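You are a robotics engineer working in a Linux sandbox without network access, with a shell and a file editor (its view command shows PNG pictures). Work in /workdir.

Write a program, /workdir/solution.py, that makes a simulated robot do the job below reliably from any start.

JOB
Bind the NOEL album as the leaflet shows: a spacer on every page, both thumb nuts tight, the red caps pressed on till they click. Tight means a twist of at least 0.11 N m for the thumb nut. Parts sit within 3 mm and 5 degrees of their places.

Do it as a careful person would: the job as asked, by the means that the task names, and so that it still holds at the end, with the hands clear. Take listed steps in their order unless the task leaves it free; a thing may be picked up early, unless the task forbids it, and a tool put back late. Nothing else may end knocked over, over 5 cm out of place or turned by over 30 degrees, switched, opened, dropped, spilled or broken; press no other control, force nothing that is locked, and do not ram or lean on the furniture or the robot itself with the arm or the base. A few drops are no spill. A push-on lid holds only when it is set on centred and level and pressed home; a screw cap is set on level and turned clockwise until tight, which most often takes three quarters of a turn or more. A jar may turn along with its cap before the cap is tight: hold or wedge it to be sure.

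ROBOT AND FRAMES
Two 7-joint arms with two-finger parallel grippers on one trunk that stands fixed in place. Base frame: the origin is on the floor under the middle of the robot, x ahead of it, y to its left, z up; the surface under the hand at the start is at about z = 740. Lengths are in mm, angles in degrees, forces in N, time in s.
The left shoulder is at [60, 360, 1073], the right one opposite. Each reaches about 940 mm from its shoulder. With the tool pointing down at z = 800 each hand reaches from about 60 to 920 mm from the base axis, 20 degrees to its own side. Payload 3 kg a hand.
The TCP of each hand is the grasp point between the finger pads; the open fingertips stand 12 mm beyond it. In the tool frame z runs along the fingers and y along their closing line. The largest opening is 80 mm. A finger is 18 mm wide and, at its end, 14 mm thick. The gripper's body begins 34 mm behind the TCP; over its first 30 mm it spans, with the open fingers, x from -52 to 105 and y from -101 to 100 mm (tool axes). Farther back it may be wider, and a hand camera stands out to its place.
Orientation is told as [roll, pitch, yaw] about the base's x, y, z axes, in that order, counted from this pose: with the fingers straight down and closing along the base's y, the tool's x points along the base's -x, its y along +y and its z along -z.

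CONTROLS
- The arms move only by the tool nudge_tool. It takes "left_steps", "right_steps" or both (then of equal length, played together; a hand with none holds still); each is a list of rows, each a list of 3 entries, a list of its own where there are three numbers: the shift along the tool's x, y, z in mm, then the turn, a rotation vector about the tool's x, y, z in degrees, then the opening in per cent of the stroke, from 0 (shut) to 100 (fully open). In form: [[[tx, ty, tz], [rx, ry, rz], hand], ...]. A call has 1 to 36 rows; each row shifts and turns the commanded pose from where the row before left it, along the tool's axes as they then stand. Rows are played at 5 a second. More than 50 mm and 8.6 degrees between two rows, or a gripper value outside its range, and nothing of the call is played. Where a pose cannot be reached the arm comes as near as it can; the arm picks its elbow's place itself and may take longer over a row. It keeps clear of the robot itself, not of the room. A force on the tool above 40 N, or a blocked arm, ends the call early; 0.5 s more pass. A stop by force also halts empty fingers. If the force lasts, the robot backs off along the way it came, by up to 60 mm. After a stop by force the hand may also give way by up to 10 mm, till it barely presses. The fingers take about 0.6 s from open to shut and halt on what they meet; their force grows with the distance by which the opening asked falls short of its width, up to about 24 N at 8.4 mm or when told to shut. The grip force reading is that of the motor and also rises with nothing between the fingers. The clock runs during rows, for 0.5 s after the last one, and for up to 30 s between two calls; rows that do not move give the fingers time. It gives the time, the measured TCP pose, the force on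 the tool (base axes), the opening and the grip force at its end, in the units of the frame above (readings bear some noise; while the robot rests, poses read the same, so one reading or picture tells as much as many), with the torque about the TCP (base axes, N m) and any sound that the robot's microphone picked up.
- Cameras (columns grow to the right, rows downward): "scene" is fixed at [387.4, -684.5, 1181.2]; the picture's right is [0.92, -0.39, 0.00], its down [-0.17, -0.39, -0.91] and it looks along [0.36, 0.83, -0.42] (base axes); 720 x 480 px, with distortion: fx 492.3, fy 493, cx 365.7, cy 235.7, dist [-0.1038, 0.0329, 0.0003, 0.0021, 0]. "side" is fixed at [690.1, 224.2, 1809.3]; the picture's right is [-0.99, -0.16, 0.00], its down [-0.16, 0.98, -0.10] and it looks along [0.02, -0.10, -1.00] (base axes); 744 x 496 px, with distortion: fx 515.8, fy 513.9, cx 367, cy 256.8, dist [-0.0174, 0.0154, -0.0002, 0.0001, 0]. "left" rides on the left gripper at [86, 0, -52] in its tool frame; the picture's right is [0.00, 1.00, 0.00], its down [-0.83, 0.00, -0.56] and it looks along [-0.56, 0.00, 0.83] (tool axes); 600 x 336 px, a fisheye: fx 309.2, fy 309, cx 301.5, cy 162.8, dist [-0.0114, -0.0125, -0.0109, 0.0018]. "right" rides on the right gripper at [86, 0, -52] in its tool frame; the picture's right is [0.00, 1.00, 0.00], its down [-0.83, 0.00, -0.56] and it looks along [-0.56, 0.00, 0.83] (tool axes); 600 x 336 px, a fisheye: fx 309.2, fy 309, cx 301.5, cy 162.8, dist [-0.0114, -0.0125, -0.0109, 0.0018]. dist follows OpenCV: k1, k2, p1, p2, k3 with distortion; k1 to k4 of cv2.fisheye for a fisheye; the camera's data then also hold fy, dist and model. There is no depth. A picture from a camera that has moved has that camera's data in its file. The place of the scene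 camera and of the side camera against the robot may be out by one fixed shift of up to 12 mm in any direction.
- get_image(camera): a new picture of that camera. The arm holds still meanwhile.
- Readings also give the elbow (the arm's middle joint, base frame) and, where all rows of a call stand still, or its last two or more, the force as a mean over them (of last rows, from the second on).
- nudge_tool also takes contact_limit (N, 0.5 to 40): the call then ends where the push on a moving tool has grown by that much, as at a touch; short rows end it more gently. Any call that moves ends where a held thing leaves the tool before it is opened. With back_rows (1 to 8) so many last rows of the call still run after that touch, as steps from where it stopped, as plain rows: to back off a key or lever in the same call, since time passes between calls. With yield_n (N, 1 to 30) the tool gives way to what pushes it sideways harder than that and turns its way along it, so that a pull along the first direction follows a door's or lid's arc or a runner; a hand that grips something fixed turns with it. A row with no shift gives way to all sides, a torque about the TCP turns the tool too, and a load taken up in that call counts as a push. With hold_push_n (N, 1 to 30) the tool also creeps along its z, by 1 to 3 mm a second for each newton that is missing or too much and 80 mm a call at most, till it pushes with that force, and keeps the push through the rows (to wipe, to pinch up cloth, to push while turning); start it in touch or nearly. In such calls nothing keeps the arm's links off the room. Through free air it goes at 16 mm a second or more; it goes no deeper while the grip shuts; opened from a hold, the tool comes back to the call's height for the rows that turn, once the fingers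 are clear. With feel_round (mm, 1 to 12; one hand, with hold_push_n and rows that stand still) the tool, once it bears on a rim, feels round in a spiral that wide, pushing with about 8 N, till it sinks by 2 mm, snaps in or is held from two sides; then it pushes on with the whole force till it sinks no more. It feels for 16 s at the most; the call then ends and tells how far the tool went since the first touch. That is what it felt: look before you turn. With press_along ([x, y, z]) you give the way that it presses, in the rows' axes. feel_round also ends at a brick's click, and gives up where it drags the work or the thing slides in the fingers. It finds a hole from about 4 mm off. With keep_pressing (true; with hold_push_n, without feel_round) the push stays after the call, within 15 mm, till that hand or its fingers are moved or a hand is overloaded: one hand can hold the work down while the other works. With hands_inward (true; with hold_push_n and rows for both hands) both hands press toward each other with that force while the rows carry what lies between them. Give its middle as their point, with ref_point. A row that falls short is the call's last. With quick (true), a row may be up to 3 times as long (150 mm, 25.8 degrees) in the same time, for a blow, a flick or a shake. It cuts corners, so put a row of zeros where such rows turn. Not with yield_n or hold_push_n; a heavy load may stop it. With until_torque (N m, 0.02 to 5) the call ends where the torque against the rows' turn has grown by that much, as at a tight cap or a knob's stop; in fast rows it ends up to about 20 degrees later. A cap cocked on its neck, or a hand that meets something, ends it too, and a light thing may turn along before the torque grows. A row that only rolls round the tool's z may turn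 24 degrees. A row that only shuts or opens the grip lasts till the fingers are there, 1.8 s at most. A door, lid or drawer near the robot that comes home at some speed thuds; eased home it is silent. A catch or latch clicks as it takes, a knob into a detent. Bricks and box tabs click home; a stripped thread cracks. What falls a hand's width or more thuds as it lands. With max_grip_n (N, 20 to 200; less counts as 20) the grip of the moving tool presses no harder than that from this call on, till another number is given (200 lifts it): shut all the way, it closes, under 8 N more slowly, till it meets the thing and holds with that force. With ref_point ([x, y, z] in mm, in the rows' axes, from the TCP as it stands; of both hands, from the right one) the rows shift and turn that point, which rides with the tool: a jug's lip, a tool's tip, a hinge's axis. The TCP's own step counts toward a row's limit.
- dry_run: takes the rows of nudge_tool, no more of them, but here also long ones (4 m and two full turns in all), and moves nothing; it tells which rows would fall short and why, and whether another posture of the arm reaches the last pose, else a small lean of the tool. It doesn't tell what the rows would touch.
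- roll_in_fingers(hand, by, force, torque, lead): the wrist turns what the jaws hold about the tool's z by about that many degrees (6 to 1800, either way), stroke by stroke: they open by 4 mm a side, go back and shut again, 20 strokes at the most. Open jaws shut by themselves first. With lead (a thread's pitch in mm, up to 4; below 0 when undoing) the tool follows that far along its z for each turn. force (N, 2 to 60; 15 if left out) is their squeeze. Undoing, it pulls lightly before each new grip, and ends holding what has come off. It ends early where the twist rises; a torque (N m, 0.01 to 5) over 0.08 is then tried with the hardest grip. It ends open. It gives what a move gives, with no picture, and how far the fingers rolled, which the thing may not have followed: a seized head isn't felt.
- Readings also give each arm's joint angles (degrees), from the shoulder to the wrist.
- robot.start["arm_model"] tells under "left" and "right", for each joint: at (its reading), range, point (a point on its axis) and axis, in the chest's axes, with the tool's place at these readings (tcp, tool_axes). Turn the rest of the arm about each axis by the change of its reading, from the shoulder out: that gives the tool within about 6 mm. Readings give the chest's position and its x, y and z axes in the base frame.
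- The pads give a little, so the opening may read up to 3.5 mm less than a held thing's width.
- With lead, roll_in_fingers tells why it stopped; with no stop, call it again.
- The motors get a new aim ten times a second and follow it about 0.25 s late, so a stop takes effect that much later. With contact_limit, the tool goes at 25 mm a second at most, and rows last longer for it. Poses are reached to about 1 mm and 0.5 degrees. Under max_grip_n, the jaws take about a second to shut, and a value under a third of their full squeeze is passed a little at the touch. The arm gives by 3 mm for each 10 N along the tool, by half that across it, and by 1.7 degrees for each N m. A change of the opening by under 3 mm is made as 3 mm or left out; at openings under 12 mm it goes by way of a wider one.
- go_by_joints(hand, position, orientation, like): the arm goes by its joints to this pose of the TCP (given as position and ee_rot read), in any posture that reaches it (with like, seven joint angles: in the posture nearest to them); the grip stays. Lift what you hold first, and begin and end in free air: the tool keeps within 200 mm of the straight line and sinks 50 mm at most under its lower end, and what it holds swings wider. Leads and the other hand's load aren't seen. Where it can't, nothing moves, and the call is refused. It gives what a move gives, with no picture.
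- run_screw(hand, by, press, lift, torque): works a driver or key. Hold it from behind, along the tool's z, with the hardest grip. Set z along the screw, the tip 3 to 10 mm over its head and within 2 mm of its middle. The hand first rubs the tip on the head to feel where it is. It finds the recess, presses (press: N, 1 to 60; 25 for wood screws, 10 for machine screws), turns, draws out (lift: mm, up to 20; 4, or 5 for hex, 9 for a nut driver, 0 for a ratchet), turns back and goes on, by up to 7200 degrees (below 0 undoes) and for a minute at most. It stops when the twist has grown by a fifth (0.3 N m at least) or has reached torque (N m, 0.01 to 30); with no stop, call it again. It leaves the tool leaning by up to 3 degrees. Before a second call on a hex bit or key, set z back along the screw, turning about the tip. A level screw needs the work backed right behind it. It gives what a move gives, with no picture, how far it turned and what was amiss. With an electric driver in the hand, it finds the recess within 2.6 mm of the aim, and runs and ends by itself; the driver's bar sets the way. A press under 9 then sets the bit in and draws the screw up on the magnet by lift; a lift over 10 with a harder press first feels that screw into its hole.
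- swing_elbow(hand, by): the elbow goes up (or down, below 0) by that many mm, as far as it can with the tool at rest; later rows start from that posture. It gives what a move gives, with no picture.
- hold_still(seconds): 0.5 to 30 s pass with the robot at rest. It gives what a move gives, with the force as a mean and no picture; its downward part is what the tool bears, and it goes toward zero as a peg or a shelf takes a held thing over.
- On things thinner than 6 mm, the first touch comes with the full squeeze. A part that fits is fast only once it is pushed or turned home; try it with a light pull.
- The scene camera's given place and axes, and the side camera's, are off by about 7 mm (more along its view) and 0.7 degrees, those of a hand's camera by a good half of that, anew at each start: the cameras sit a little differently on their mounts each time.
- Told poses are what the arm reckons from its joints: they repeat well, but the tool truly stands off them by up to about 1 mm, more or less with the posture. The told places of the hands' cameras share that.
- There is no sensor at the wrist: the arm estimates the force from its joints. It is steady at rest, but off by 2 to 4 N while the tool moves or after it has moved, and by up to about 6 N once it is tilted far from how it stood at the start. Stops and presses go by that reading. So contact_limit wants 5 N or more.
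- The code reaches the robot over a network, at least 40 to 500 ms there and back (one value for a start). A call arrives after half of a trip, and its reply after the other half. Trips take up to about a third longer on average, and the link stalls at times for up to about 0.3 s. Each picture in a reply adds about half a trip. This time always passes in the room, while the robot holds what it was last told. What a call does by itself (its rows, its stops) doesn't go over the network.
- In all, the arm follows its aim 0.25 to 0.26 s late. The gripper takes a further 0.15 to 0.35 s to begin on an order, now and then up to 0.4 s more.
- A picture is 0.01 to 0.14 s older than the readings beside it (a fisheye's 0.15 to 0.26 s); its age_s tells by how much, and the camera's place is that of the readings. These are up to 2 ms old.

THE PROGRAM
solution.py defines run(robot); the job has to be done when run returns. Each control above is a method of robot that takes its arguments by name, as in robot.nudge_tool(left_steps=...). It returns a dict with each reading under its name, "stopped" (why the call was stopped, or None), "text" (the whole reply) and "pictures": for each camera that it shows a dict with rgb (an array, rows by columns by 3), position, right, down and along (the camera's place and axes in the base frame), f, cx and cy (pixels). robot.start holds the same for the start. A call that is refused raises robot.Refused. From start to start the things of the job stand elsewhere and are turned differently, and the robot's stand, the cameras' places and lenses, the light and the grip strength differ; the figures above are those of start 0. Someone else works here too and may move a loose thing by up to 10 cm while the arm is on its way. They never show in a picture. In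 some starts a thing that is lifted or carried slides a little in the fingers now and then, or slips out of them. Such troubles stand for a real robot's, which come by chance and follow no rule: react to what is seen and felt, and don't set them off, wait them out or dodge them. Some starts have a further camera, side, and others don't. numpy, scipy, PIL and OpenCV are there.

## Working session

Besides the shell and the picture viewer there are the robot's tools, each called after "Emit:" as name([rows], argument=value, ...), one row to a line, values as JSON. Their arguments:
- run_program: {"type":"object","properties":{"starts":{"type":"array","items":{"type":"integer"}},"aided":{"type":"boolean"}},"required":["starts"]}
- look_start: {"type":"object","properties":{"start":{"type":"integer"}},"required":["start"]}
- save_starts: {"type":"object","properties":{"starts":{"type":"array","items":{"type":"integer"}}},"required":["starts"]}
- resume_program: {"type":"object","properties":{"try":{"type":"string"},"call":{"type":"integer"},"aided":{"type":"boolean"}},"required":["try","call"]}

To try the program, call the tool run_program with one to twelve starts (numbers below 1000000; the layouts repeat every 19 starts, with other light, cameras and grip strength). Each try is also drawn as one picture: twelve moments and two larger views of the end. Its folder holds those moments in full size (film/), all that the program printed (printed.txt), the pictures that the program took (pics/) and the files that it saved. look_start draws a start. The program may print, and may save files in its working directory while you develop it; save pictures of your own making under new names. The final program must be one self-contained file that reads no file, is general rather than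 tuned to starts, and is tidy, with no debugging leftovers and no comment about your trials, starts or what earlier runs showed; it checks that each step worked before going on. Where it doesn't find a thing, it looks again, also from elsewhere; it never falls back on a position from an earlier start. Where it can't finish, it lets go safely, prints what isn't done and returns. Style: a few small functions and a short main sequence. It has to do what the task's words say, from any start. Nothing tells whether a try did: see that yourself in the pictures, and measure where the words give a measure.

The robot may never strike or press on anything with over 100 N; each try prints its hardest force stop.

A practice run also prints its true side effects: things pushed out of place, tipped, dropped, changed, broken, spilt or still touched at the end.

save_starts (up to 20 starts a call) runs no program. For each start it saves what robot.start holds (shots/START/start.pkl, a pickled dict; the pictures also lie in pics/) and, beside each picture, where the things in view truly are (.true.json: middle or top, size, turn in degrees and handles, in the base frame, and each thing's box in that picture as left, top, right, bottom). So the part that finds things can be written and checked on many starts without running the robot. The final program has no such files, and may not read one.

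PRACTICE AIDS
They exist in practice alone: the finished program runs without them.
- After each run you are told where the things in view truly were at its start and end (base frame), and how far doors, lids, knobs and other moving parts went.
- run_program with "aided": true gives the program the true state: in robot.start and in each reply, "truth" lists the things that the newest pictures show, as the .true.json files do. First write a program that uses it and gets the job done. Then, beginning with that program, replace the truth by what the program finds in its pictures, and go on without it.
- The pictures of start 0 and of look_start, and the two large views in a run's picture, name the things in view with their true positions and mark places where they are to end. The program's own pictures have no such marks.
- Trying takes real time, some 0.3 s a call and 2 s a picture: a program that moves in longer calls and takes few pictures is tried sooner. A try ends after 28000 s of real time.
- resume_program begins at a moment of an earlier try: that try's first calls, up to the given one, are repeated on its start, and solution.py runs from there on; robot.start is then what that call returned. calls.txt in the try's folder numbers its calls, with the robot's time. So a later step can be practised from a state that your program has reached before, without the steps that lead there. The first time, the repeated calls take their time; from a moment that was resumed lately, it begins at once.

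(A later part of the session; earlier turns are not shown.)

Emit:
run_program(starts=[0,1,5,9,12,3,11,14])

```text
start 0: the program ran to its end; ended at 86 s after 40 calls; force stops 0; side effects: none; picture: runs/009_start0/film.png
truly, at the start (base frame, mm): album page middle [840.0, 420.0, 756.0], turned -90.0 degrees; spacer strip middle [680.0, 225.0, 755.0], turned -90.0 degrees; album page middle [840.0, -140.0, 756.0], turned -90.0 degrees; spacer strip middle [680.0, 165.0, 755.0], turned -90.0 degrees; album page middle [750.0, 405.0, 756.0], turned -90.0 degrees; spacer strip middle [680.0, 105.0, 755.0], turned -90.0 degrees; album page middle [750.0, -125.0, 756.0], turned -90.0 degrees; spacer strip middle [680.0, 45.0, 755.0], turned -90.0 degrees; plaid front cover middle [655.0, 385.0, 758.0], turned -90.0 degrees; label plate middle [655.0, -70.0, 754.0], turned -90.0 degrees; thumb nut middle [692.0, -298.0, 748.0], turned 28.0 degrees; brad cap middle [575.0, -187.0, 744.0], turned 163.0 degrees; thumb nut middle [579.0, -289.0, 746.0], turned -10.0 degrees; brad cap middle [724.0, -5.0, 750.0], turned -113.0 degrees; project board middle [750.0, 135.0, 746.0], turned -90.0 degrees; album back cover middle [810.0, 135.0, 765.0], turned -90.0 degrees
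truly, at the end (base frame, mm): album page middle [842.0, 423.0, 756.0], turned -90.0 degrees; spacer strip middle [680.0, 225.0, 755.0], turned -90.0 degrees; album page middle [840.0, -140.0, 756.0], turned -90.0 degrees; spacer strip middle [680.0, 165.0, 755.0], turned -90.0 degrees; album page middle [750.0, 405.0, 756.0], turned -90.0 degrees; spacer strip middle [680.0, 105.0, 755.0], turned -90.0 degrees; album page middle [750.0, -125.0, 756.0], turned -90.0 degrees; spacer strip middle [680.0, 45.0, 755.0], turned -90.0 degrees; plaid front cover middle [655.0, 385.0, 758.0], turned -90.0 degrees; label plate middle [655.0, -70.0, 754.0], turned -90.0 degrees; thumb nut middle [692.0, -298.0, 748.0], turned 28.0 degrees; brad cap middle [575.0, -187.0, 744.0], turned 163.0 degrees; thumb nut middle [579.0, -289.0, 746.0], turned -10.0 degrees; brad cap middle [724.0, -5.0, 750.0], turned -113.0 degrees; album back cover middle [810.0, 135.0, 765.0], turned -90.0 degrees; project board middle [750.0, 135.0, 746.0], turned -90.0 degrees
[0] survey t=None real=0
[30]   #14 survey [ 0.87 -4.59 -0.46  0.02 -0.03  0.08] 0.96
[32]   #15 find_posts [-1.09  1.17 -1.32 -0.07 -0.21 -0.17] 0.78
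[32] stack page L left t=71.2 real=70
[34]   #16 measure_flat [ 0.6   0.14 -1.21  0.02 -0.32 -0.03] 0.82
[34] pick page L left 
[39]   #17 measure_held_flat [ 0.3   0.82  0.01  0.36 -0.31 -0.37] 0.7
[39] thread page L back cover left 
[40]   stop stopped in row 4 (left hand): the held thing left the tool; the commanded pose is now the measured one
[40]   SOUND heard: thud
^^^^^^^^^^^^^^^^^^^^^^^^^^^^^^^^^^^
  File "solution.py", line 1348, in g
    return f(job, *a, **k)
  File "solution.py", line 1155, in thread
    self.go(self.aim(base.pose @ over @ shift(*sight), base.pose @ seat))
    ~~~~~~~^^^^^^^^^^^^^^^^^^^^^^^^^^^^^^^^^^^^^^^^^^^^^^^^^^^^^^^^^^^^^^
  File "solution.py", line 968, in go
    hand.travel(goal, need)
    ~~~~~~~~~~~^^^^^^^^^^^^
  File "solution.py", line 593, in travel
    self.move(*way, goal, rest=2)
    ~~~~~~~~~^^^^^^^^^^^^^^^^^^^^
  File "solution.py", line 578, in move
    raise Trouble(self.reply["stopped"])
<run_path>.Trouble: stopped in row 4 (left hand): the held thing left the tool; the commanded pose is now the measured one

[40] END 86.1 83

start 1: the program ran to its end; ended at 540 s after 328 calls; force stops 0; side effects: none; picture: runs/009_start1/film.png
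truly, at the start (base frame, mm): album page middle [840.0, 320.0, 756.0], turned -90.0 degrees; spacer strip middle [680.0, 125.0, 755.0], turned -90.0 degrees; album page middle [840.0, -240.0, 756.0], turned -90.0 degrees; spacer strip middle [680.0, 65.0, 755.0], turned -90.0 degrees; album page middle [750.0, 305.0, 756.0], turned -90.0 degrees; spacer strip middle [680.0, 5.0, 755.0], turned -90.0 degrees; album page middle [750.0, -225.0, 756.0], turned -90.0 degrees; spacer strip middle [680.0, -55.0, 755.0], turned -90.0 degrees; plaid front cover middle [655.0, 285.0, 758.0], turned -90.0 degrees; label plate middle [655.0, -170.0, 754.0], turned -90.0 degrees; thumb nut middle [687.0, -347.0, 752.0], turned 52.0 degrees; brad cap middle [593.0, -280.0, 744.0], turned 67.0 degrees; thumb nut middle [714.0, -90.0, 752.0], turned -164.0 degrees; brad cap middle [652.0, -369.0, 750.0], turned -147.0 degrees; project board middle [750.0, 35.0, 746.0], turned -90.0 degrees
truly, at the end (base frame, mm): album page middle [811.0, 36.0, 752.0], turned -90.0 degrees; spacer strip middle [811.0, 138.0, 753.0], turned -90.0 degrees; album page middle [812.0, 52.0, 759.0], turned -89.0 degrees; spacer strip middle [811.0, 138.0, 760.0], turned -90.0 degrees; album page middle [811.0, 68.0, 765.0], turned -90.0 degrees; spacer strip middle [811.0, 138.0, 766.0], turned -89.0 degrees; album page middle [810.0, 84.0, 771.0], turned -90.0 degrees; spacer strip middle [811.0, 138.0, 773.0], turned -90.0 degrees; plaid front cover middle [811.0, 100.0, 780.0], turned -90.0 degrees; label plate middle [811.0, 86.0, 778.0], turned -90.0 degrees; thumb nut middle [869.0, 137.0, 752.0], turned -38.0 degrees; brad cap middle [811.0, 120.0, 784.0], turned 11.0 degrees; thumb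 nut middle [789.0, 157.0, 754.0], turned 0.0 degrees; brad cap middle [645.0, -341.0, 750.0], turned -149.0 degrees; album back cover middle [811.0, 34.0, 765.0], turned -90.0 degrees; project board middle [750.0, 33.0, 746.0], turned -90.0 degrees
   1.31 -10.86  -0.    -0.  ] 0.4
[297]   #93 measure_knob [  0.03 -10.14  -8.43  -7.44   0.     0.  ] 0.32
[297]   #93 measure_knob [-0.   -1.54 -2.1   5.61  0.    0.  ] 0.49
[297]   #93 measure_knob [-0.04  0.55 -2.39 22.69 -0.   -0.  ] 0.47
[297]   #93 measure_knob [-0.05 -0.42 -3.54  6.6   0.    0.  ] 0.34
[297]   #93 measure_knob [ 0.1   0.3   5.91 -7.95 -0.   -0.  ] 0.38
[297] pick cap right 
[302]   #94 check_load [ 1.85  1.45 -1.45  0.01  0.26 -0.  ] 0.74
[302] put right 
[304]   #95 check_load [ 0.44 -0.11  0.06 -0.05  0.1  -0.  ] 0.79
[310]   #96 measure_knob [-0.47 -1.91 -0.35 -0.    0.    0.  ] 0.77
[310] pick cap left 
[315]   #97 check_load [ 2.18 -0.84 -1.49  0.04  0.33  0.  ] 0.74
[317]   #98 check_load [-0.02  1.5  -0.14 -0.03  0.23  0.  ] 0.75
[317]   #98 sight [-0.11  0.56 -0.18 -0.    0.    0.33] 0.75
[319]   over [ 0.05 -0.07  7.31] F [-0.1 -0.9  0.3] M [-0.05, 0.09, 0.0] w 12.2 tilt 0.4 twist -6
[321]   stop stopped in row 9 (left hand): the force on the tool changed by as much as was asked; the commanded pose now li
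[321]   down [ 0.58 -0.46  2.81] F [ 0.3 -1.8  0.9] M [0.15, 0.03, 0.0] w 12.2 tilt 0.5 twist -6
[323]   push 8 [ 1.93 -1.11  2.62] F [-0.5 -1.7  7.9] M [0.16, 0.05, 0.02] w 12.2 tilt 0.7 twist -6
[323] time: 532.1 | left_position: [812.5, 106.7, 797.5] | left_ee_rot: [0.4, -0.6, -69.5] | left_force: [-0.5, -1.7, 7.9] | left_mean force: [-1.41, -1.26, 7.25] | left_moment: [0.16, 0.05, 0.02] | left_width: 12.2 | left_grasp_force: 33.6 | left_joint angles: [13.4, 70.0, 10.7, 47.7, -11.1, 62.4, -47.4] | left_elbow: [37
[324]   push 16 [ 2.9  -1.34  2.13] F [-1.6 -1.9 15.2] M [0.15, 0.09, 0.02] w 12.2 tilt 1.0 twist -6
[325]   push 28 [ 4.86 -1.14 -0.16] F [-1.9 -0.2 26.5] M [0.05, 0.19, 0.03] w 12.2 tilt 1.2 twist -6
job.press(cap, (x, 0, bench.label.thick))
    ~~~~~~~~~^^^^^^^^^^^^^^^^^^^^^^^^^^^^^^^^
  File "solution.py", line 1348, in g
    return f(job, *a, **k)
  File "solution.py", line 1382, in press
    job.release(30); cap.pose=seat; job.bench.bound.append(cap)
    ~~~~~~~~~~~^^^^
  File "solution.py", line 1082, in release
    self.hand.lift(rise)
    ~~~~~~~~~~~~~~^^^^^^
  File "solution.py", line 588, in lift
    self.move(shift(z=height) @ self.pose, pace=pace, rest=2)
    ~~~~~~~~~^^^^^^^^^^^^^^^^^^^^^^^^^^^^^^^^^^^^^^^^^^^^^^^^
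  File "solution.py", line 580, in move
    raise Trouble(f"the {self.name} hand fell short of its goal")
<run_path>.Trouble: the left hand fell short of its goal

[328] END 540.4 931

start 5: the program ran to its end; ended at 917 s after 402 calls; force stops 0; side effects: none; picture: runs/009_start5/film.png
truly, at the start (base frame, mm): album page middle [840.0, 270.0, 756.0], turned -90.0 degrees; spacer strip middle [680.0, 75.0, 755.0], turned -90.0 degrees; album page middle [840.0, -290.0, 756.0], turned -90.0 degrees; spacer strip middle [680.0, 15.0, 755.0], turned -90.0 degrees; album page middle [750.0, 255.0, 756.0], turned -90.0 degrees; spacer strip middle [680.0, -45.0, 755.0], turned -90.0 degrees; album page middle [750.0, -275.0, 756.0], turned -90.0 degrees; spacer strip middle [680.0, -105.0, 755.0], turned -90.0 degrees; plaid front cover middle [655.0, 235.0, 758.0], turned -90.0 degrees; label plate middle [655.0, -220.0, 754.0], turned -90.0 degrees; thumb nut middle [575.0, -321.0, 746.0], turned -147.0 degrees; brad cap middle [737.0, -408.0, 750.0], turned 127.0 degrees; thumb nut middle [698.0, -383.0, 752.0], turned 36.0 degrees; brad cap middle [695.0, -202.0, 750.0], turned 145.0 degrees; project board middle [750.0, -15.0, 746.0], turned -90.0 degrees; album back cover middle [810.0, -15.0, 765.0], turned -90.0 degrees
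truly, at the end (base frame, mm): album page middle [810.0, -13.0, 752.0], turned -90.0 degrees; spacer strip middle [810.0, 88.0, 753.0], turned -90.0 degrees; album page middle [811.0, 3.0, 759.0], turned -89.0 degrees; spacer strip middle [810.0, 88.0, 760.0], turned -90.0 degrees; album page middle [811.0, 18.0, 765.0], turned -89.0 degrees; spacer strip middle [810.0, 88.0, 766.0], turned -89.0 degrees; album page middle [810.0, 34.0, 771.0], turned -89.0 degrees; spacer strip middle [810.0, 88.0, 773.0], turned -90.0 degrees; plaid front cover middle [808.0, 51.0, 780.0], turned -92.0 degrees; label plate middle [807.0, 36.0, 779.0], turned -92.0 degrees; thumb nut middle [831.0, 89.0, 785.0], turned -43.0 degrees; brad cap middle [815.0, 54.0, 787.0], turned -89.0 degrees; thumb nut middle [791.0, 115.0, 754.0], turned -4.0 degrees; brad cap middle [695.0, -202.0, 750.0], turned 144.0 degrees; album back cover middle [810.0, -15.0, 765.0], turned -90.0 degrees; project board middle [750.0, -15.0, 746.0], turned -90.0 degrees
7 measure_held_flat [ 0.05 -0.02  0.32 -0.19 -0.13 -0.08] 0.84
[355]   #107 sight [ 1.79  0.19 -0.92 -0.    0.01  1.24] 0.7
[362]   #108 measure_held_flat [-0.42 -0.11 -0.29 -0.08  0.17  0.16] 0.82
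[365]   #109 thread [ 0.25 -0.45 -1.06  0.02 -0.03 -0.21] 0.41
[365] press cap left t=841.9 real=1220
[368]   #110 measure_knob [-0.37  0.75 -0.17 -0.    0.    0.  ] 0.75
[368] pick cap right 
[373]   #111 check_load [ 2.13  0.47 -1.39  0.02  0.41  0.  ] 0.72
[373] put right 
[375]   #112 check_load [ 0.28  0.24 -0.11  0.02  0.25  0.  ] 0.75
[381]   #113 measure_knob [-2.2  -0.88 -0.18  0.   -0.    0.  ] 0.8
[381] pick cap left 
[386]   #114 check_load [ 2.04 -0.39 -1.42  0.04  0.37 -0.  ] 0.62
[388]   #115 check_load [-0.77  0.84 -1.02 -0.01  0.18  0.  ] 0.65
[388]   #115 sight [ 0.55 -3.48 -0.19  0.   -0.   -0.68] 0.62
[393]   over [0.59 0.32 7.52] F [-0.5 -1.2  0.9] M [0.01, 0.04, 0.38] w 12.6 tilt 3.6 twist -138
[395]   stop stopped in row 9 (left hand): the force on the tool changed by as much as was asked; the commanded pose now li
[395]   down [0.59 0.32 2.22] F [-1.5 -1.7  1.7] M [0.05, -0.12, 0.37] w 12.6 tilt 3.6 twist -138
[397]   push 8 [ 1.55 -0.08  1.92] F [-1.4 -1.6  7. ] M [0.06, -0.1, 0.37] w 12.6 tilt 3.8 twist -138
[397] time: 907.0 | left_position: [810.7, 55.5, 798.2] | left_ee_rot: [0.0, 3.8, 155.0] | left_force: [-1.4, -1.6, 7.0] | left_mean force: [-2.19, -1.42, 6.73] | left_moment: [0.06, -0.1, 0.37] | left_width: 12.6 | left_grasp_force: 35.3 | left_joint angles: [10.0, 76.3, 29.5, 41.1, -31.5, 64.1, -174.3] | left_elbow: [372
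[398]   push 16 [ 3.93 -1.01  1.62] F [-1.6 -1.2 15. ] M [0.0, 0.01, 0.37] w 12.6 tilt 4.1 twist -138
[399]   push 28 [ 6.67 -1.91 -2.98] F [-2.4 -0.2 26.4] M [0.06, 0.03, 0.45] w 12.6 tilt 4.7 twist -138
job.press(cap, (x, 0, bench.label.thick))
    ~~~~~~~~~^^^^^^^^^^^^^^^^^^^^^^^^^^^^^^^^
  File "solution.py", line 1348, in g
    return f(job, *a, **k)
  File "solution.py", line 1382, in press
    job.release(30); cap.pose=seat; job.bench.bound.append(cap)
    ~~~~~~~~~~~^^^^
  File "solution.py", line 1082, in release
    self.hand.lift(rise)
    ~~~~~~~~~~~~~~^^^^^^
  File "solution.py", line 588, in lift
    self.move(shift(z=height) @ self.pose, pace=pace, rest=2)
    ~~~~~~~~~^^^^^^^^^^^^^^^^^^^^^^^^^^^^^^^^^^^^^^^^^^^^^^^^
  File "solution.py", line 580, in move
    raise Trouble(f"the {self.name} hand fell short of its goal")
<run_path>.Trouble: the left hand fell short of its goal

[402] END 916.9 1345

start 9: the program ran to its end; ended at 129 s after 75 calls; force stops 0; side effects: none; picture: runs/009_start9/film.png
truly, at the start (base frame, mm): album page middle [840.0, 320.0, 756.0], turned -90.0 degrees; spacer strip middle [680.0, 125.0, 755.0], turned -90.0 degrees; album page middle [840.0, -240.0, 756.0], turned -90.0 degrees; spacer strip middle [680.0, 65.0, 755.0], turned -90.0 degrees; album page middle [750.0, 305.0, 756.0], turned -90.0 degrees; spacer strip middle [680.0, 5.0, 755.0], turned -90.0 degrees; album page middle [750.0, -225.0, 756.0], turned -90.0 degrees; spacer strip middle [680.0, -55.0, 755.0], turned -90.0 degrees; plaid front cover middle [655.0, 285.0, 758.0], turned -90.0 degrees; label plate middle [655.0, -170.0, 754.0], turned -90.0 degrees; thumb nut middle [742.0, -59.0, 752.0], turned -151.0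 degrees; brad cap middle [728.0, -105.0, 750.0], turned -135.0 degrees; thumb nut middle [615.0, -291.0, 752.0], turned 131.0 degrees; brad cap middle [650.0, -357.0, 750.0], turned 134.0 degrees
truly, at the end (base frame, mm): album page middle [810.0, 36.0, 752.0], turned -90.0 degrees; spacer strip middle [810.0, 139.0, 753.0], turned -90.0 degrees; album page middle [833.0, -227.0, 756.0], turned -90.0 degrees; spacer strip middle [680.0, 65.0, 755.0], turned -90.0 degrees; album page middle [750.0, 305.0, 756.0], turned -90.0 degrees; spacer strip middle [680.0, 5.0, 755.0], turned -90.0 degrees; album page middle [750.0, -225.0, 756.0], turned -90.0 degrees; spacer strip middle [680.0, -55.0, 755.0], turned -90.0 degrees; plaid front cover middle [655.0, 285.0, 758.0], turned -90.0 degrees; label plate middle [655.0, -170.0, 754.0], turned -90.0 degrees; thumb nut middle [742.0, -59.0, 752.0], turned -151.0 degrees; brad cap middle [728.0, -105.0, 750.0], turned -135.0 degrees; thumb nut middle [615.0, -291.0, 752.0], turned 131.0 degrees; brad cap middle [650.0, -357.0, 750.0], turned 134.0 degrees; album back cover middle [810.0, 35.0, 765.0], turned -90.0 degrees; project board middle [750.0, 35.0, 746.0], turned -90.0 degrees
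[0] survey t=None real=0
[30]   #14 survey [ 6.55  3.79 -0.54  0.01  0.01  0.14] 0.94
[32]   #15 find_posts [ 0.67  0.05 -0.59 -0.07 -0.02 -0.1 ] 0.73
[32] stack page L left t=62.8 real=61
[34]   #16 measure_flat [ 0.82  0.8  -0.84  0.14 -0.27  0.  ] 0.8
[34] pick page L left 
[39]   #17 measure_held_flat [ 0.75 -0.62  0.98 -0.13 -1.22  0.23] 0.68
[39] thread page L back cover left 
[41]   #18 measure_held_flat [ 0.11  0.24 -0.16  0.02  0.19  0.01] 0.67
[41]   #18 sight [ 0.    0.03  0.06 -0.   -0.    0.05] 0.65
[44]   #19 measure_held_flat [-0.84 -0.29  0.31  0.2   1.23 -0.  ] 0.69
[48]   #20 thread [ 0.2   0.03  1.38  0.13 -0.12 -0.15] 0.67
[48] stack spacer left t=87.8 real=89
[50]   #21 measure_flat [-0.66 -0.13 -0.18  0.01 -0.06  0.09] 0.93
[50] pick spacer left 
[55]   #22 measure_held_flat [ 0.44 -0.72 -0.62  0.04  0.64 -0.06] 0.85
[55] thread spacer back cover left 
[57]   #23 measure_held_flat [-0.11  0.13  0.2  -0.12  0.16  0.03] 0.76
[57]   #23 sight [ 0.3   0.09 -0.09  0.    0.    0.02] 0.65
[62]   #24 measure_held_flat [ 0.68 -0.13 -0.3  -0.06 -0.98 -0.08] 0.68
[66]   #25 thread [-0.73 -0.02  0.8  -0.15 -0.23  0.17] 0.68
[66] stack page E left t=112.0 real=128
[69]   #26 measure_flat [ 1.98  0.77 -1.26  0.06  0.42 -0.07] 0.89
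[69] pick page E right 
[74]   #27 measure_held_flat [ 0.59  0.95  0.2   0.28  0.05 -0.28] 0.78
[74] put right 
[75]   stop stopped in row 4 (right hand): the held thing left the tool; the commanded pose is now the measured one
 1103, in relay
    self.put(release)
    ~~~~~~~~^^^^^^^^^
  File "solution.py", line 1348, in g
    return f(job, *a, **k)
  File "solution.py", line 1087, in put
    self.go(hand.leaning(shift(z=14) @ pose @ inv(self.held)))
    ~~~~~~~^^^^^^^^^^^^^^^^^^^^^^^^^^^^^^^^^^^^^^^^^^^^^^^^^^^
  File "solution.py", line 968, in go
    hand.travel(goal, need)
    ~~~~~~~~~~~^^^^^^^^^^^^
  File "solution.py", line 593, in travel
    self.move(*way, goal, rest=2)
    ~~~~~~~~~^^^^^^^^^^^^^^^^^^^^
  File "solution.py", line 578, in move
    raise Trouble(self.reply["stopped"])
<run_path>.Trouble: stopped in row 4 (right hand): the held thing left the tool; the commanded pose is now the measured one

[75] END 128.7 144

start 12: the program ran to its end; ended at 777 s after 368 calls; force stops 0; side effects: none; picture: runs/009_start12/film.png
truly, at the start (base frame, mm): album page middle [840.0, 320.0, 756.0], turned -90.0 degrees; spacer strip middle [680.0, 125.0, 755.0], turned -90.0 degrees; album page middle [840.0, -240.0, 756.0], turned -90.0 degrees; spacer strip middle [680.0, 65.0, 755.0], turned -90.0 degrees; album page middle [750.0, 305.0, 756.0], turned -90.0 degrees; spacer strip middle [680.0, 5.0, 755.0], turned -90.0 degrees; album page middle [750.0, -225.0, 756.0], turned -90.0 degrees; spacer strip middle [680.0, -55.0, 755.0], turned -90.0 degrees; plaid front cover middle [655.0, 285.0, 758.0], turned -90.0 degrees; label plate middle [655.0, -170.0, 754.0], turned -90.0 degrees; thumb nut middle [643.0, -308.0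, 752.0], turned -13.0 degrees; brad cap middle [817.0, -112.0, 750.0], turned 63.0 degrees; thumb nut middle [733.0, -56.0, 752.0], turned -172.0 degrees; brad cap middle [574.0, -392.0, 744.0], turned 54.0 degrees; project board middle [750.0, 35.0, 746.0], turned -90.0 degrees
truly, at the end (base frame, mm): album page middle [811.0, 39.0, 752.0], turned -90.0 degrees; spacer strip middle [812.0, 141.0, 753.0], turned -90.0 degrees; album page middle [812.0, 55.0, 759.0], turned -90.0 degrees; spacer strip middle [812.0, 141.0, 760.0], turned -90.0 degrees; album page middle [811.0, 71.0, 765.0], turned -90.0 degrees; spacer strip middle [812.0, 141.0, 766.0], turned -90.0 degrees; album page middle [812.0, 87.0, 771.0], turned -90.0 degrees; spacer strip middle [812.0, 141.0, 773.0], turned -90.0 degrees; plaid front cover middle [811.0, 103.0, 780.0], turned -90.0 degrees; label plate middle [811.0, 88.0, 779.0], turned -90.0 degrees; thumb nut middle [879.0, 136.0, 752.0], turned 11.0 degrees; brad cap middle [811.0, 111.0, 787.0], turned 4.0 degrees; thumb nut middle [791.0, 141.0, 785.0], turned -42.0 degrees; brad cap middle [574.0, -392.0, 744.0], turned 54.0 degrees; album back cover middle [812.0, 37.0, 765.0], turned -90.0 degrees; project board middle [752.0, 37.0, 746.0], turned -90.0 degrees
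 pick label left 
[319]   #92 measure_held_flat [ 0.68 -0.25 -0.49 -0.36 -0.21 -0.01] 0.86
[319] thread label front cover left 
[321]   #93 measure_held_flat [-0.05  0.2   0.45 -0.16 -0.04 -0.02] 0.86
[321]   #93 sight [-3.86 -3.73 -0.05 -0.    0.   -0.47] 0.79
[328]   #94 measure_held_flat [-0.3   0.06  0.09 -0.2   0.15  0.03] 0.78
[331]   #95 thread [ 0.19 -2.42 -0.78 -0.05 -0.05 -0.34] 0.8
[331] press cap left t=712.9 real=1235
[334]   #96 measure_knob [ 1.81  1.01 -0.24 -0.   -0.    0.  ] 0.64
[334] pick cap right 
[339]   #97 check_load [ 1.52 -2.01 -1.17  0.3   0.15  0.  ] 0.68
[339] put right 
[341]   #98 check_load [-0.49 -0.24 -0.18  0.33  0.01  0.  ] 0.66
[347]   #99 measure_knob [-1.7   1.2  -0.36 -0.    0.    0.  ] 0.78
[347] pick cap left 
[352]   #100 check_load [ 1.56 -1.11 -1.32 -0.03  0.36  0.  ] 0.69
[354]   #101 check_load [ 2.38  0.16 -0.4  -0.    0.28 -0.  ] 0.73
[354]   #101 sight [ 0.11 -1.72 -0.02  0.    0.   -0.47] 0.78
[359]   over [0.76 0.34 7.65] F [-0.4 -0.5  1.8] M [0.26, -0.15, -0.17] w 12.8 tilt 0.5 twist -7
[361]   down [ 1.06 -0.18  2.66] F [0.3 0.1 5.7] M [0.13, 0.04, -0.12] w 12.8 tilt 0.7 twist -7
[363]   push 8 [ 1.86 -0.68  2.46] F [0.1 0.3 7.6] M [0.13, 0.04, -0.08] w 12.8 tilt 0.7 twist -7
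[363] time: 768.6 | left_position: [810.2, 111.9, 798.2] | left_ee_rot: [0.2, -0.7, -70.3] | left_force: [0.1, 0.3, 7.6] | left_mean force: [-0.45, 0.36, 7.59] | left_moment: [0.13, 0.04, -0.08] | left_width: 12.8 | left_grasp_force: 23.1 | left_joint angles: [12.7, 68.3, 10.7, 50.8, -10.8, 61.1, -48.4] | left_elbow: [372.
[364]   push 16 [ 3.13 -0.92  2.17] F [ 0.3  0.6 15.7] M [0.16, 0.1, -0.09] w 12.8 tilt 1.0 twist -7
[365]   push 28 [ 3.38 -0.51 -4.33] F [-5.6  3.3 27.1] M [0.13, 0.42, -0.22] w 12.9 tilt 0.9 twist -7
job.press(cap, (x, 0, bench.label.thick))
    ~~~~~~~~~^^^^^^^^^^^^^^^^^^^^^^^^^^^^^^^^
  File "solution.py", line 1348, in g
    return f(job, *a, **k)
  File "solution.py", line 1382, in press
    job.release(30); cap.pose=seat; job.bench.bound.append(cap)
    ~~~~~~~~~~~^^^^
  File "solution.py", line 1082, in release
    self.hand.lift(rise)
    ~~~~~~~~~~~~~~^^^^^^
  File "solution.py", line 588, in lift
    self.move(shift(z=height) @ self.pose, pace=pace, rest=2)
    ~~~~~~~~~^^^^^^^^^^^^^^^^^^^^^^^^^^^^^^^^^^^^^^^^^^^^^^^^
  File "solution.py", line 580, in move
    raise Trouble(f"the {self.name} hand fell short of its goal")
<run_path>.Trouble: the left hand fell short of its goal

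[368] END 777.3 1355

start 3: the program ran to its end; ended at 629 s after 292 calls; force stops 0; side effects: alb plate is still touched; picture: runs/009_start3/film.png
truly, at the start (base frame, mm): album page middle [840.0, 420.0, 756.0], turned -90.0 degrees; spacer strip middle [680.0, 225.0, 755.0], turned -90.0 degrees; album page middle [840.0, -140.0, 756.0], turned -90.0 degrees; spacer strip middle [680.0, 165.0, 755.0], turned -90.0 degrees; album page middle [750.0, 405.0, 756.0], turned -90.0 degrees; spacer strip middle [680.0, 105.0, 755.0], turned -90.0 degrees; album page middle [750.0, -125.0, 756.0], turned -90.0 degrees; spacer strip middle [680.0, 45.0, 755.0], turned -90.0 degrees; plaid front cover middle [655.0, 385.0, 758.0], turned -90.0 degrees; label plate middle [655.0, -70.0, 754.0], turned -90.0 degrees; thumb nut middle [779.0, -4.0, 752.0], turned -167.0 degrees; brad cap middle [702.0, -226.0, 750.0], turned 0.0 degrees; thumb nut middle [636.0, -299.0, 746.0], turned 19.0 degrees; brad cap middle [583.0, -303.0, 744.0], turned -29.0 degrees; project board middle [750.0, 135.0, 746.0], turned -90.0 degrees; album back cover middle [810.0, 135.0, 765.0], turned -90.0 degrees
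truly, at the end (base frame, mm): album page middle [797.0, 145.0, 755.0], turned -97.0 degrees; spacer strip middle [809.0, 247.0, 756.0], turned -97.0 degrees; album page middle [799.0, 161.0, 762.0], turned -97.0 degrees; spacer strip middle [809.0, 247.0, 763.0], turned -97.0 degrees; album page middle [800.0, 178.0, 768.0], turned -97.0 degrees; spacer strip middle [809.0, 247.0, 769.0], turned -98.0 degrees; album page middle [802.0, 194.0, 774.0], turned -98.0 degrees; spacer strip middle [809.0, 247.0, 776.0], turned -98.0 degrees; plaid front cover middle [803.0, 209.0, 783.0], turned -98.0 degrees; label plate middle [812.0, 156.0, 814.0], turned -89.0 degrees; thumb nut middle [788.0, 250.0, 788.0], turned 99.0 degrees; brad cap middle [702.0, -226.0, 750.0], turned 0.0 degrees; thumb nut middle [830.0, 244.0, 788.0], turned 150.0 degrees; brad cap middle [583.0, -303.0, 744.0], turned -29.0 degrees; album back cover middle [794.0, 144.0, 768.0], turned -98.0 degrees; project board middle [750.0, 135.0, 746.0], turned -90.0 degrees
_rot: [0.1, 0.2, 30.2] | right_force: [1.5, -1.6, -0.9] | righ
[275]   rolled [0.47 2.02 3.6 ] F [-0.6  0.7  0.2] M [-0.24, 0.0, -0.18] w 25.7 tilt 0.3 twist -1
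[276] {'stopped': None, 'time': 535.5, 'fingers rolled': 540.0, 'strokes': 5}
[277] time: 574.4 | left_position: [829.8, 242.0, 797.6] | left_ee_rot: [-0.5, 0.4, -55.2] | left_force: [0.2, 1.4, 1.2] | left_mean force: [0.18, 1.53, 1.23] | left_moment: [-0.34, 0.01, -0.11] | left_width: 25.7 | left_grasp_force: 0.1 | left_joint angles: [5.6, 65.1, 5.6, 55.9, -5.8, 59.8, -44.2] | left_elbow: [379.0, 321.0, 1132.0] | right_position: [560.7, -420.3, 900.8] | right_ee_rot: [0.1, 0.2, 30.2] | right_force: [1.4, -2.1, 0.1] | right_
[277]   rolled [-0.04  1.61  2.99] F [0.2 1.4 1.2] M [-0.34, 0.01, -0.11] w 25.7 tilt 0.6 twist -1
[279] time: 613.9 | left_position: [829.6, 242.2, 796.0] | left_ee_rot: [-0.8, 1.0, -55.5] | left_force: [0.5, -0.4, 0.4] | left_mean force: [0.47, -0.59, 0.24] | left_moment: [-0.06, -0.03, -0.19] | left_width: 25.7 | left_grasp_force: 0.0 | left_joint angles: [5.9, 65.8, 5.2, 54.6, -5.6, 61.0, -44.7] | left_elbow: [379.0, 320.0, 1127.0] | right_position: [560.7, -420.3, 900.9] | right_ee_rot: [0.1, 0.2, 30.2] | right_force: [0.7, -2.2, 1.5] | rig
[279]   rolled [-0.41  1.9   1.39] F [ 0.5 -0.4  0.4] M [-0.06, -0.03, -0.19] w 25.7 tilt 1.3 twist -2
[283]   #87 screw [-2.34  1.5  -0.05  0.31 -0.64  0.  ] 0.61
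[283] label left t=616.7 real=1133
[285]   #88 measure_flat [-0.35 -2.26 -0.66  0.02 -0.01  0.21] 0.85
[285] pick label left 
[290]   #89 measure_held_flat [ 0.8  -0.5  -0.95  0.07 -0.4   0.06] 0.87
[290] thread label front cover left 
[292]   #90 measure_held_flat [-0.08 -0.24  0.09 -0.03  0.26  0.03] 0.84
[292]   #90 sight [-1.78 -3.97 -0.17  0.    0.    0.07] 0.28
Proxy(robot))
    ~~~~~~~~~~~~~~~~~~~~~~~~~~~~~~~~~~~~~^^^^^^^^^^^^^^
  File "solution.py", line 1282, in run
    job.label()
    ~~~~~~~~~^^
  File "solution.py", line 1348, in g
    return f(job, *a, **k)
  File "solution.py", line 1192, in label
    self.thread(label, cover, edges_of(cover), seat, BRAD, (30, 0, 25))
    ~~~~~~~~~~~^^^^^^^^^^^^^^^^^^^^^^^^^^^^^^^^^^^^^^^^^^^^^^^^^^^^^^^^
  File "solution.py", line 1348, in g
    return f(job, *a, **k)
  File "solution.py", line 1156, in thread
    self.sight(base, model)
    ~~~~~~~~~~^^^^^^^^^^^^^
  File "solution.py", line 1146, in sight
    raise Trouble("the album is not where it was")
<run_path>.Trouble: the album is not where it was

[292] END 629.2 1149

start 11: the program ran to its end; ended at 317 s after 171 calls; force stops 0; side effects: none; picture: runs/009_start11/film.png
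truly, at the start (base frame, mm): album page middle [840.0, 320.0, 756.0], turned -90.0 degrees; spacer strip middle [680.0, 125.0, 755.0], turned -90.0 degrees; album page middle [840.0, -240.0, 756.0], turned -90.0 degrees; spacer strip middle [680.0, 65.0, 755.0], turned -90.0 degrees; album page middle [750.0, 305.0, 756.0], turned -90.0 degrees; spacer strip middle [680.0, 5.0, 755.0], turned -90.0 degrees; album page middle [750.0, -225.0, 756.0], turned -90.0 degrees; spacer strip middle [680.0, -55.0, 755.0], turned -90.0 degrees; plaid front cover middle [655.0, 285.0, 758.0], turned -90.0 degrees; label plate middle [655.0, -170.0, 754.0], turned -90.0 degrees; thumb nut middle [578.0, -309.0, 746.0], turned 75.0 degrees; brad cap middle [744.0, -108.0, 750.0], turned 112.0 degrees; thumb nut middle [586.0, -380.0, 748.0], turned -75.0 degrees; brad cap middle [782.0, -333.0, 750.0], turned 77.0 degrees; project board middle [750.0, 35.0, 746.0], turned -90.0 degrees; album back cover middle [810.0, 35.0, 765.0], turned -90.0 degrees
truly, at the end (base frame, mm): album page middle [810.0, 37.0, 752.0], turned -90.0 degrees; spacer strip middle [811.0, 139.0, 753.0], turned -90.0 degrees; album page middle [811.0, 53.0, 759.0], turned -90.0 degrees; spacer strip middle [811.0, 139.0, 760.0], turned -90.0 degrees; album page middle [811.0, 69.0, 765.0], turned -90.0 degrees; spacer strip middle [810.0, 139.0, 766.0], turned -90.0 degrees; album page middle [710.0, -54.0, 756.0], turned -90.0 degrees; spacer strip middle [681.0, -53.0, 758.0], turned -90.0 degrees; plaid front cover middle [655.0, 285.0, 758.0], turned -90.0 degrees; label plate middle [655.0, -170.0, 754.0], turned -90.0 degrees; thumb nut middle [578.0, -309.0, 746.0], turned 75.0 degrees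; brad cap middle [695.0, -89.0, 750.0], turned 111.0 degrees; thumb nut middle [586.0, -380.0, 748.0], turned -75.0 degrees; brad cap middle [782.0, -333.0, 750.0], turned 77.0 degrees; project board middle [750.0, 35.0, 746.0], turned -90.0 degrees; album back cover middle [810.0, 35.0, 765.0], turned -90.0 degrees
6 -0.72] 0.96
[108] pick spacer left 
[113]   #35 measure_held_flat [-0.01  0.92 -0.54 -0.03  0.32  0.01] 0.89
[113] thread spacer back cover left 
[115]   #36 measure_held_flat [ 0.51 -0.13  0.33 -0.01 -0.3  -0.08] 0.86
[115]   #36 sight [ 0.02  0.06 -0.24 -0.   -0.   -0.05] 0.74
[122]   #37 measure_held_flat [-0.46  0.13 -1.27  0.04 -0.19  0.03] 0.79
[126]   #38 thread [ 0.15  0.36 -0.01 -0.03 -0.1   0.  ] 0.72
[126] stack page O left t=236.8 real=277
[128]   #39 measure_flat [ 0.13 -0.76 -0.49  0.01 -0.24 -0.01] 0.83
[128] pick page O left 
[133]   #40 measure_held_flat [ 0.06  0.49 -0.3   0.07 -0.25 -0.13] 0.77
[133] thread page O back cover left 
[135]   #41 measure_held_flat [ 0.06  0.22  0.22 -0.08 -0.23 -0.02] 0.76
[135]   #41 sight [-0.24 -0.15  0.03 -0.   -0.   -0.01] 0.76
[138]   #42 measure_held_flat [-0.11  0.08  0.25 -0.36 -0.22 -0.11] 0.72
[142]   #43 thread [-0.35  0.19  0.43 -0.06  0.08  0.2 ] 0.74
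[142] stack spacer left t=265.2 real=315
[144]   #44 measure_flat [ 1.66 -0.99  0.18  0.01 -0.17 -0.05] 0.96
[144] pick spacer left 
[149]   #45 measure_held_flat [ 0.5  -0.27 -0.19 -0.02  0.15 -0.1 ] 0.84
[149] thread spacer back cover left 
[151]   #46 measure_held_flat [ 0.02 -0.12 -0.5  -0.1  -0.08 -0.04] 0.8
[151]   #46 sight [-0.15 -0.22  0.06  0.    0.   -0.01] 0.8
[158]   #47 measure_held_flat [-0.65  0.28  0.67 -0.06  0.06 -0.1 ] 0.7
[162]   #48 thread [ 0.16 -0.36 -0.4  -0.08 -0.03  0.09] 0.67
[162] stack page N left t=297.3 real=366
[165]   #49 measure_flat [ 1.95 -0.94 -1.24  0.09  0.6  -0.05] 0.75
[165] pick page N right 
[170]   #50 measure_held_flat [-1.27 -0.06 -0.71  0.38 -0.37  0.01] 0.73
[170] put right 
[171]   stop stopped in row 8 (right hand): the held thing left the tool; the commanded pose is now the measured one
 1103, in relay
    self.put(release)
    ~~~~~~~~^^^^^^^^^
  File "solution.py", line 1348, in g
    return f(job, *a, **k)
  File "solution.py", line 1087, in put
    self.go(hand.leaning(shift(z=14) @ pose @ inv(self.held)))
    ~~~~~~~^^^^^^^^^^^^^^^^^^^^^^^^^^^^^^^^^^^^^^^^^^^^^^^^^^^
  File "solution.py", line 968, in go
    hand.travel(goal, need)
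    ~~~~~~~~~~~^^^^^^^^^^^^
  File "solution.py", line 593, in travel
    self.move(*way, goal, rest=2)
    ~~~~~~~~~^^^^^^^^^^^^^^^^^^^^
  File "solution.py", line 578, in move
    raise Trouble(self.reply["stopped"])
<run_path>.Trouble: stopped in row 8 (right hand): the held thing left the tool; the commanded pose is now the measured one

[171] END 316.7 387

start 14: the program ran to its end; ended at 567 s after 292 calls; force stops 0; side effects: none; picture: runs/009_start14/film.png
truly, at the start (base frame, mm): album page middle [840.0, 370.0, 756.0], turned -90.0 degrees; spacer strip middle [680.0, 175.0, 755.0], turned -90.0 degrees; album page middle [840.0, -190.0, 756.0], turned -90.0 degrees; spacer strip middle [680.0, 115.0, 755.0], turned -90.0 degrees; album page middle [750.0, 355.0, 756.0], turned -90.0 degrees; spacer strip middle [680.0, 55.0, 755.0], turned -90.0 degrees; album page middle [750.0, -175.0, 756.0], turned -90.0 degrees; spacer strip middle [680.0, -5.0, 755.0], turned -90.0 degrees; plaid front cover middle [655.0, 335.0, 758.0], turned -90.0 degrees; label plate middle [655.0, -120.0, 754.0], turned -90.0 degrees; thumb nut middle [784.0, -320.0, 752.0], turned 72.0 degrees; brad cap middle [580.0, -280.0, 744.0], turned -135.0 degrees; thumb nut middle [775.0, -67.0, 752.0], turned 103.0 degrees; brad cap middle [733.0, -285.0, 750.0], turned -155.0 degrees; project board middle [750.0, 85.0, 746.0], turned -90.0 degrees; album back cover middle [810.0, 85.0, 765.0], turned -90.0 degrees
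truly, at the end (base frame, mm): album page middle [816.0, 67.0, 754.0], turned -94.0 degrees; spacer strip middle [823.0, 168.0, 754.0], turned -94.0 degrees; album page middle [818.0, 83.0, 760.0], turned -94.0 degrees; spacer strip middle [823.0, 168.0, 760.0], turned -95.0 degrees; album page middle [818.0, 99.0, 766.0], turned -95.0 degrees; spacer strip middle [823.0, 168.0, 766.0], turned -95.0 degrees; album page middle [819.0, 115.0, 772.0], turned -94.0 degrees; spacer strip middle [824.0, 168.0, 773.0], turned -94.0 degrees; plaid front cover middle [821.0, 130.0, 781.0], turned -94.0 degrees; label plate middle [663.0, -138.0, 754.0], turned -91.0 degrees; thumb nut middle [846.0, 220.0, 754.0], turned -151.0 degrees; brad cap middle [580.0, -280.0, 744.0], turned -135.0 degrees; thumb nut middle [802.0, 170.0, 787.0], turned 32.0 degrees; brad cap middle [739.0, -304.0, 750.0], turned -156.0 degrees; project board middle [761.0, 65.0, 746.0], turned -91.0 degrees; album back cover middle [816.0, 65.0, 767.0], turned -94.0 degrees
orce: [-0.36, 1.95, 0.99] | left_moment: [-0.31, -0.04, 0.05] | left_width: 0.0 | left_grasp_force: 7.7 | left_joint angles: [12.8, 69.8, -1.4, 47.2, 1.2, 63.6, -14.1] | left_elbow: [377.0, 290.2, 1104.9] | right_position: [561.5, -419.6, 901.0] | right_ee_rot: [0.1, 0.0, 30.2] | right_force: [0.3, -1.4, -2.0] | righ
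[279]   rolled [0.35 1.04 2.99] F [-0.4  2.   0.9] M [-0.31, -0.04, 0.05] w 0.0 tilt 0.7 twist 31
[281]   stop the jaws are shut, and hold nothing
[281] time: 539.6 | left_position: [833.0, 194.7, 795.9] | left_ee_rot: [0.0, 0.7, -25.8] | left_force: [-0.4, 2.0, 0.9] | left_mean force: [-0.39, 1.94, 1.05] | left_moment: [-0.31, -0.04, 0.05] | left_width: 0.0 | left_grasp_force: 8.2 | left_joint angles: [12.8, 69.8, -1.4, 47.2, 1.2, 63.6, -14.1] | left_elbow: [377.0, 290.2, 1104.9] | right_position: [561.5, -419.6, 901.0] | right_ee_rot: [0.1, 0.0, 30.2] | right_force: [0.3, -1.4, -2.0] | righ
[281]   rolled [0.35 1.04 2.99] F [-0.4  2.   0.9] M [-0.31, -0.04, 0.05] w 0.0 tilt 0.7 twist 31
[285]   #87 screw [-2.12  2.21 -0.43 -0.15 -0.03 -0.  ] 0.24
[285] label left t=543.4 real=826
[287]   #88 measure_flat [-1.25  5.27 -1.07  0.01  0.02 -0.44] 0.33
[287]   #88 measure_flat [ 1.68  4.72  1.55  0.02  1.66 -0.52] 0.37
[287]   #88 measure_flat [6.62 4.67 0.25 2.   2.35 0.11] 0.35
[287]   #88 measure_flat [ 6.49  4.52 -0.27 -2.21  2.39 -0.11] 0.34
[287]   #88 measure_flat [ 3.63  6.77  0.73  4.71 -0.68  3.57] 0.33
[287]   #88 measure_flat [1.73 6.76 1.49 1.72 0.27 3.43] 0.34
[287]   #88 measure_flat [ 5.48  6.9   0.24 -0.35  4.61  2.49] 0.36
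[287]   #88 measure_flat [-1.94  6.31  1.96  0.03 -1.04 -0.43] 0.41
[287]   #88 measure_flat [ 1.21  6.32  0.64  0.11  2.69 -0.69] 0.4
[287]   #88 measure_flat [ 7.01  5.93  0.17  0.45 -0.58 -0.56] 0.39
ack (most recent call last):
  File "solution.py", line 1357, in run
    (globals().get('experiment') or _run)(Proxy(robot))
    ~~~~~~~~~~~~~~~~~~~~~~~~~~~~~~~~~~~~~^^^^^^^^^^^^^^
  File "solution.py", line 1282, in run
    job.label()
    ~~~~~~~~~^^
  File "solution.py", line 1348, in g
    return f(job, *a, **k)
  File "solution.py", line 1191, in label
    self.fetch(label, [cover.pose @ seat])
    ~~~~~~~~~~^^^^^^^^^^^^^^^^^^^^^^^^^^^^
  File "solution.py", line 1128, in fetch
    self.make_room(part)
    ~~~~~~~~~~~~~~^^^^^^
  File "solution.py", line 1114, in make_room
    raise Trouble(f"there is no way to take the {part.name}")
<run_path>.Trouble: there is no way to take the label

[292] END 566.1 848
```

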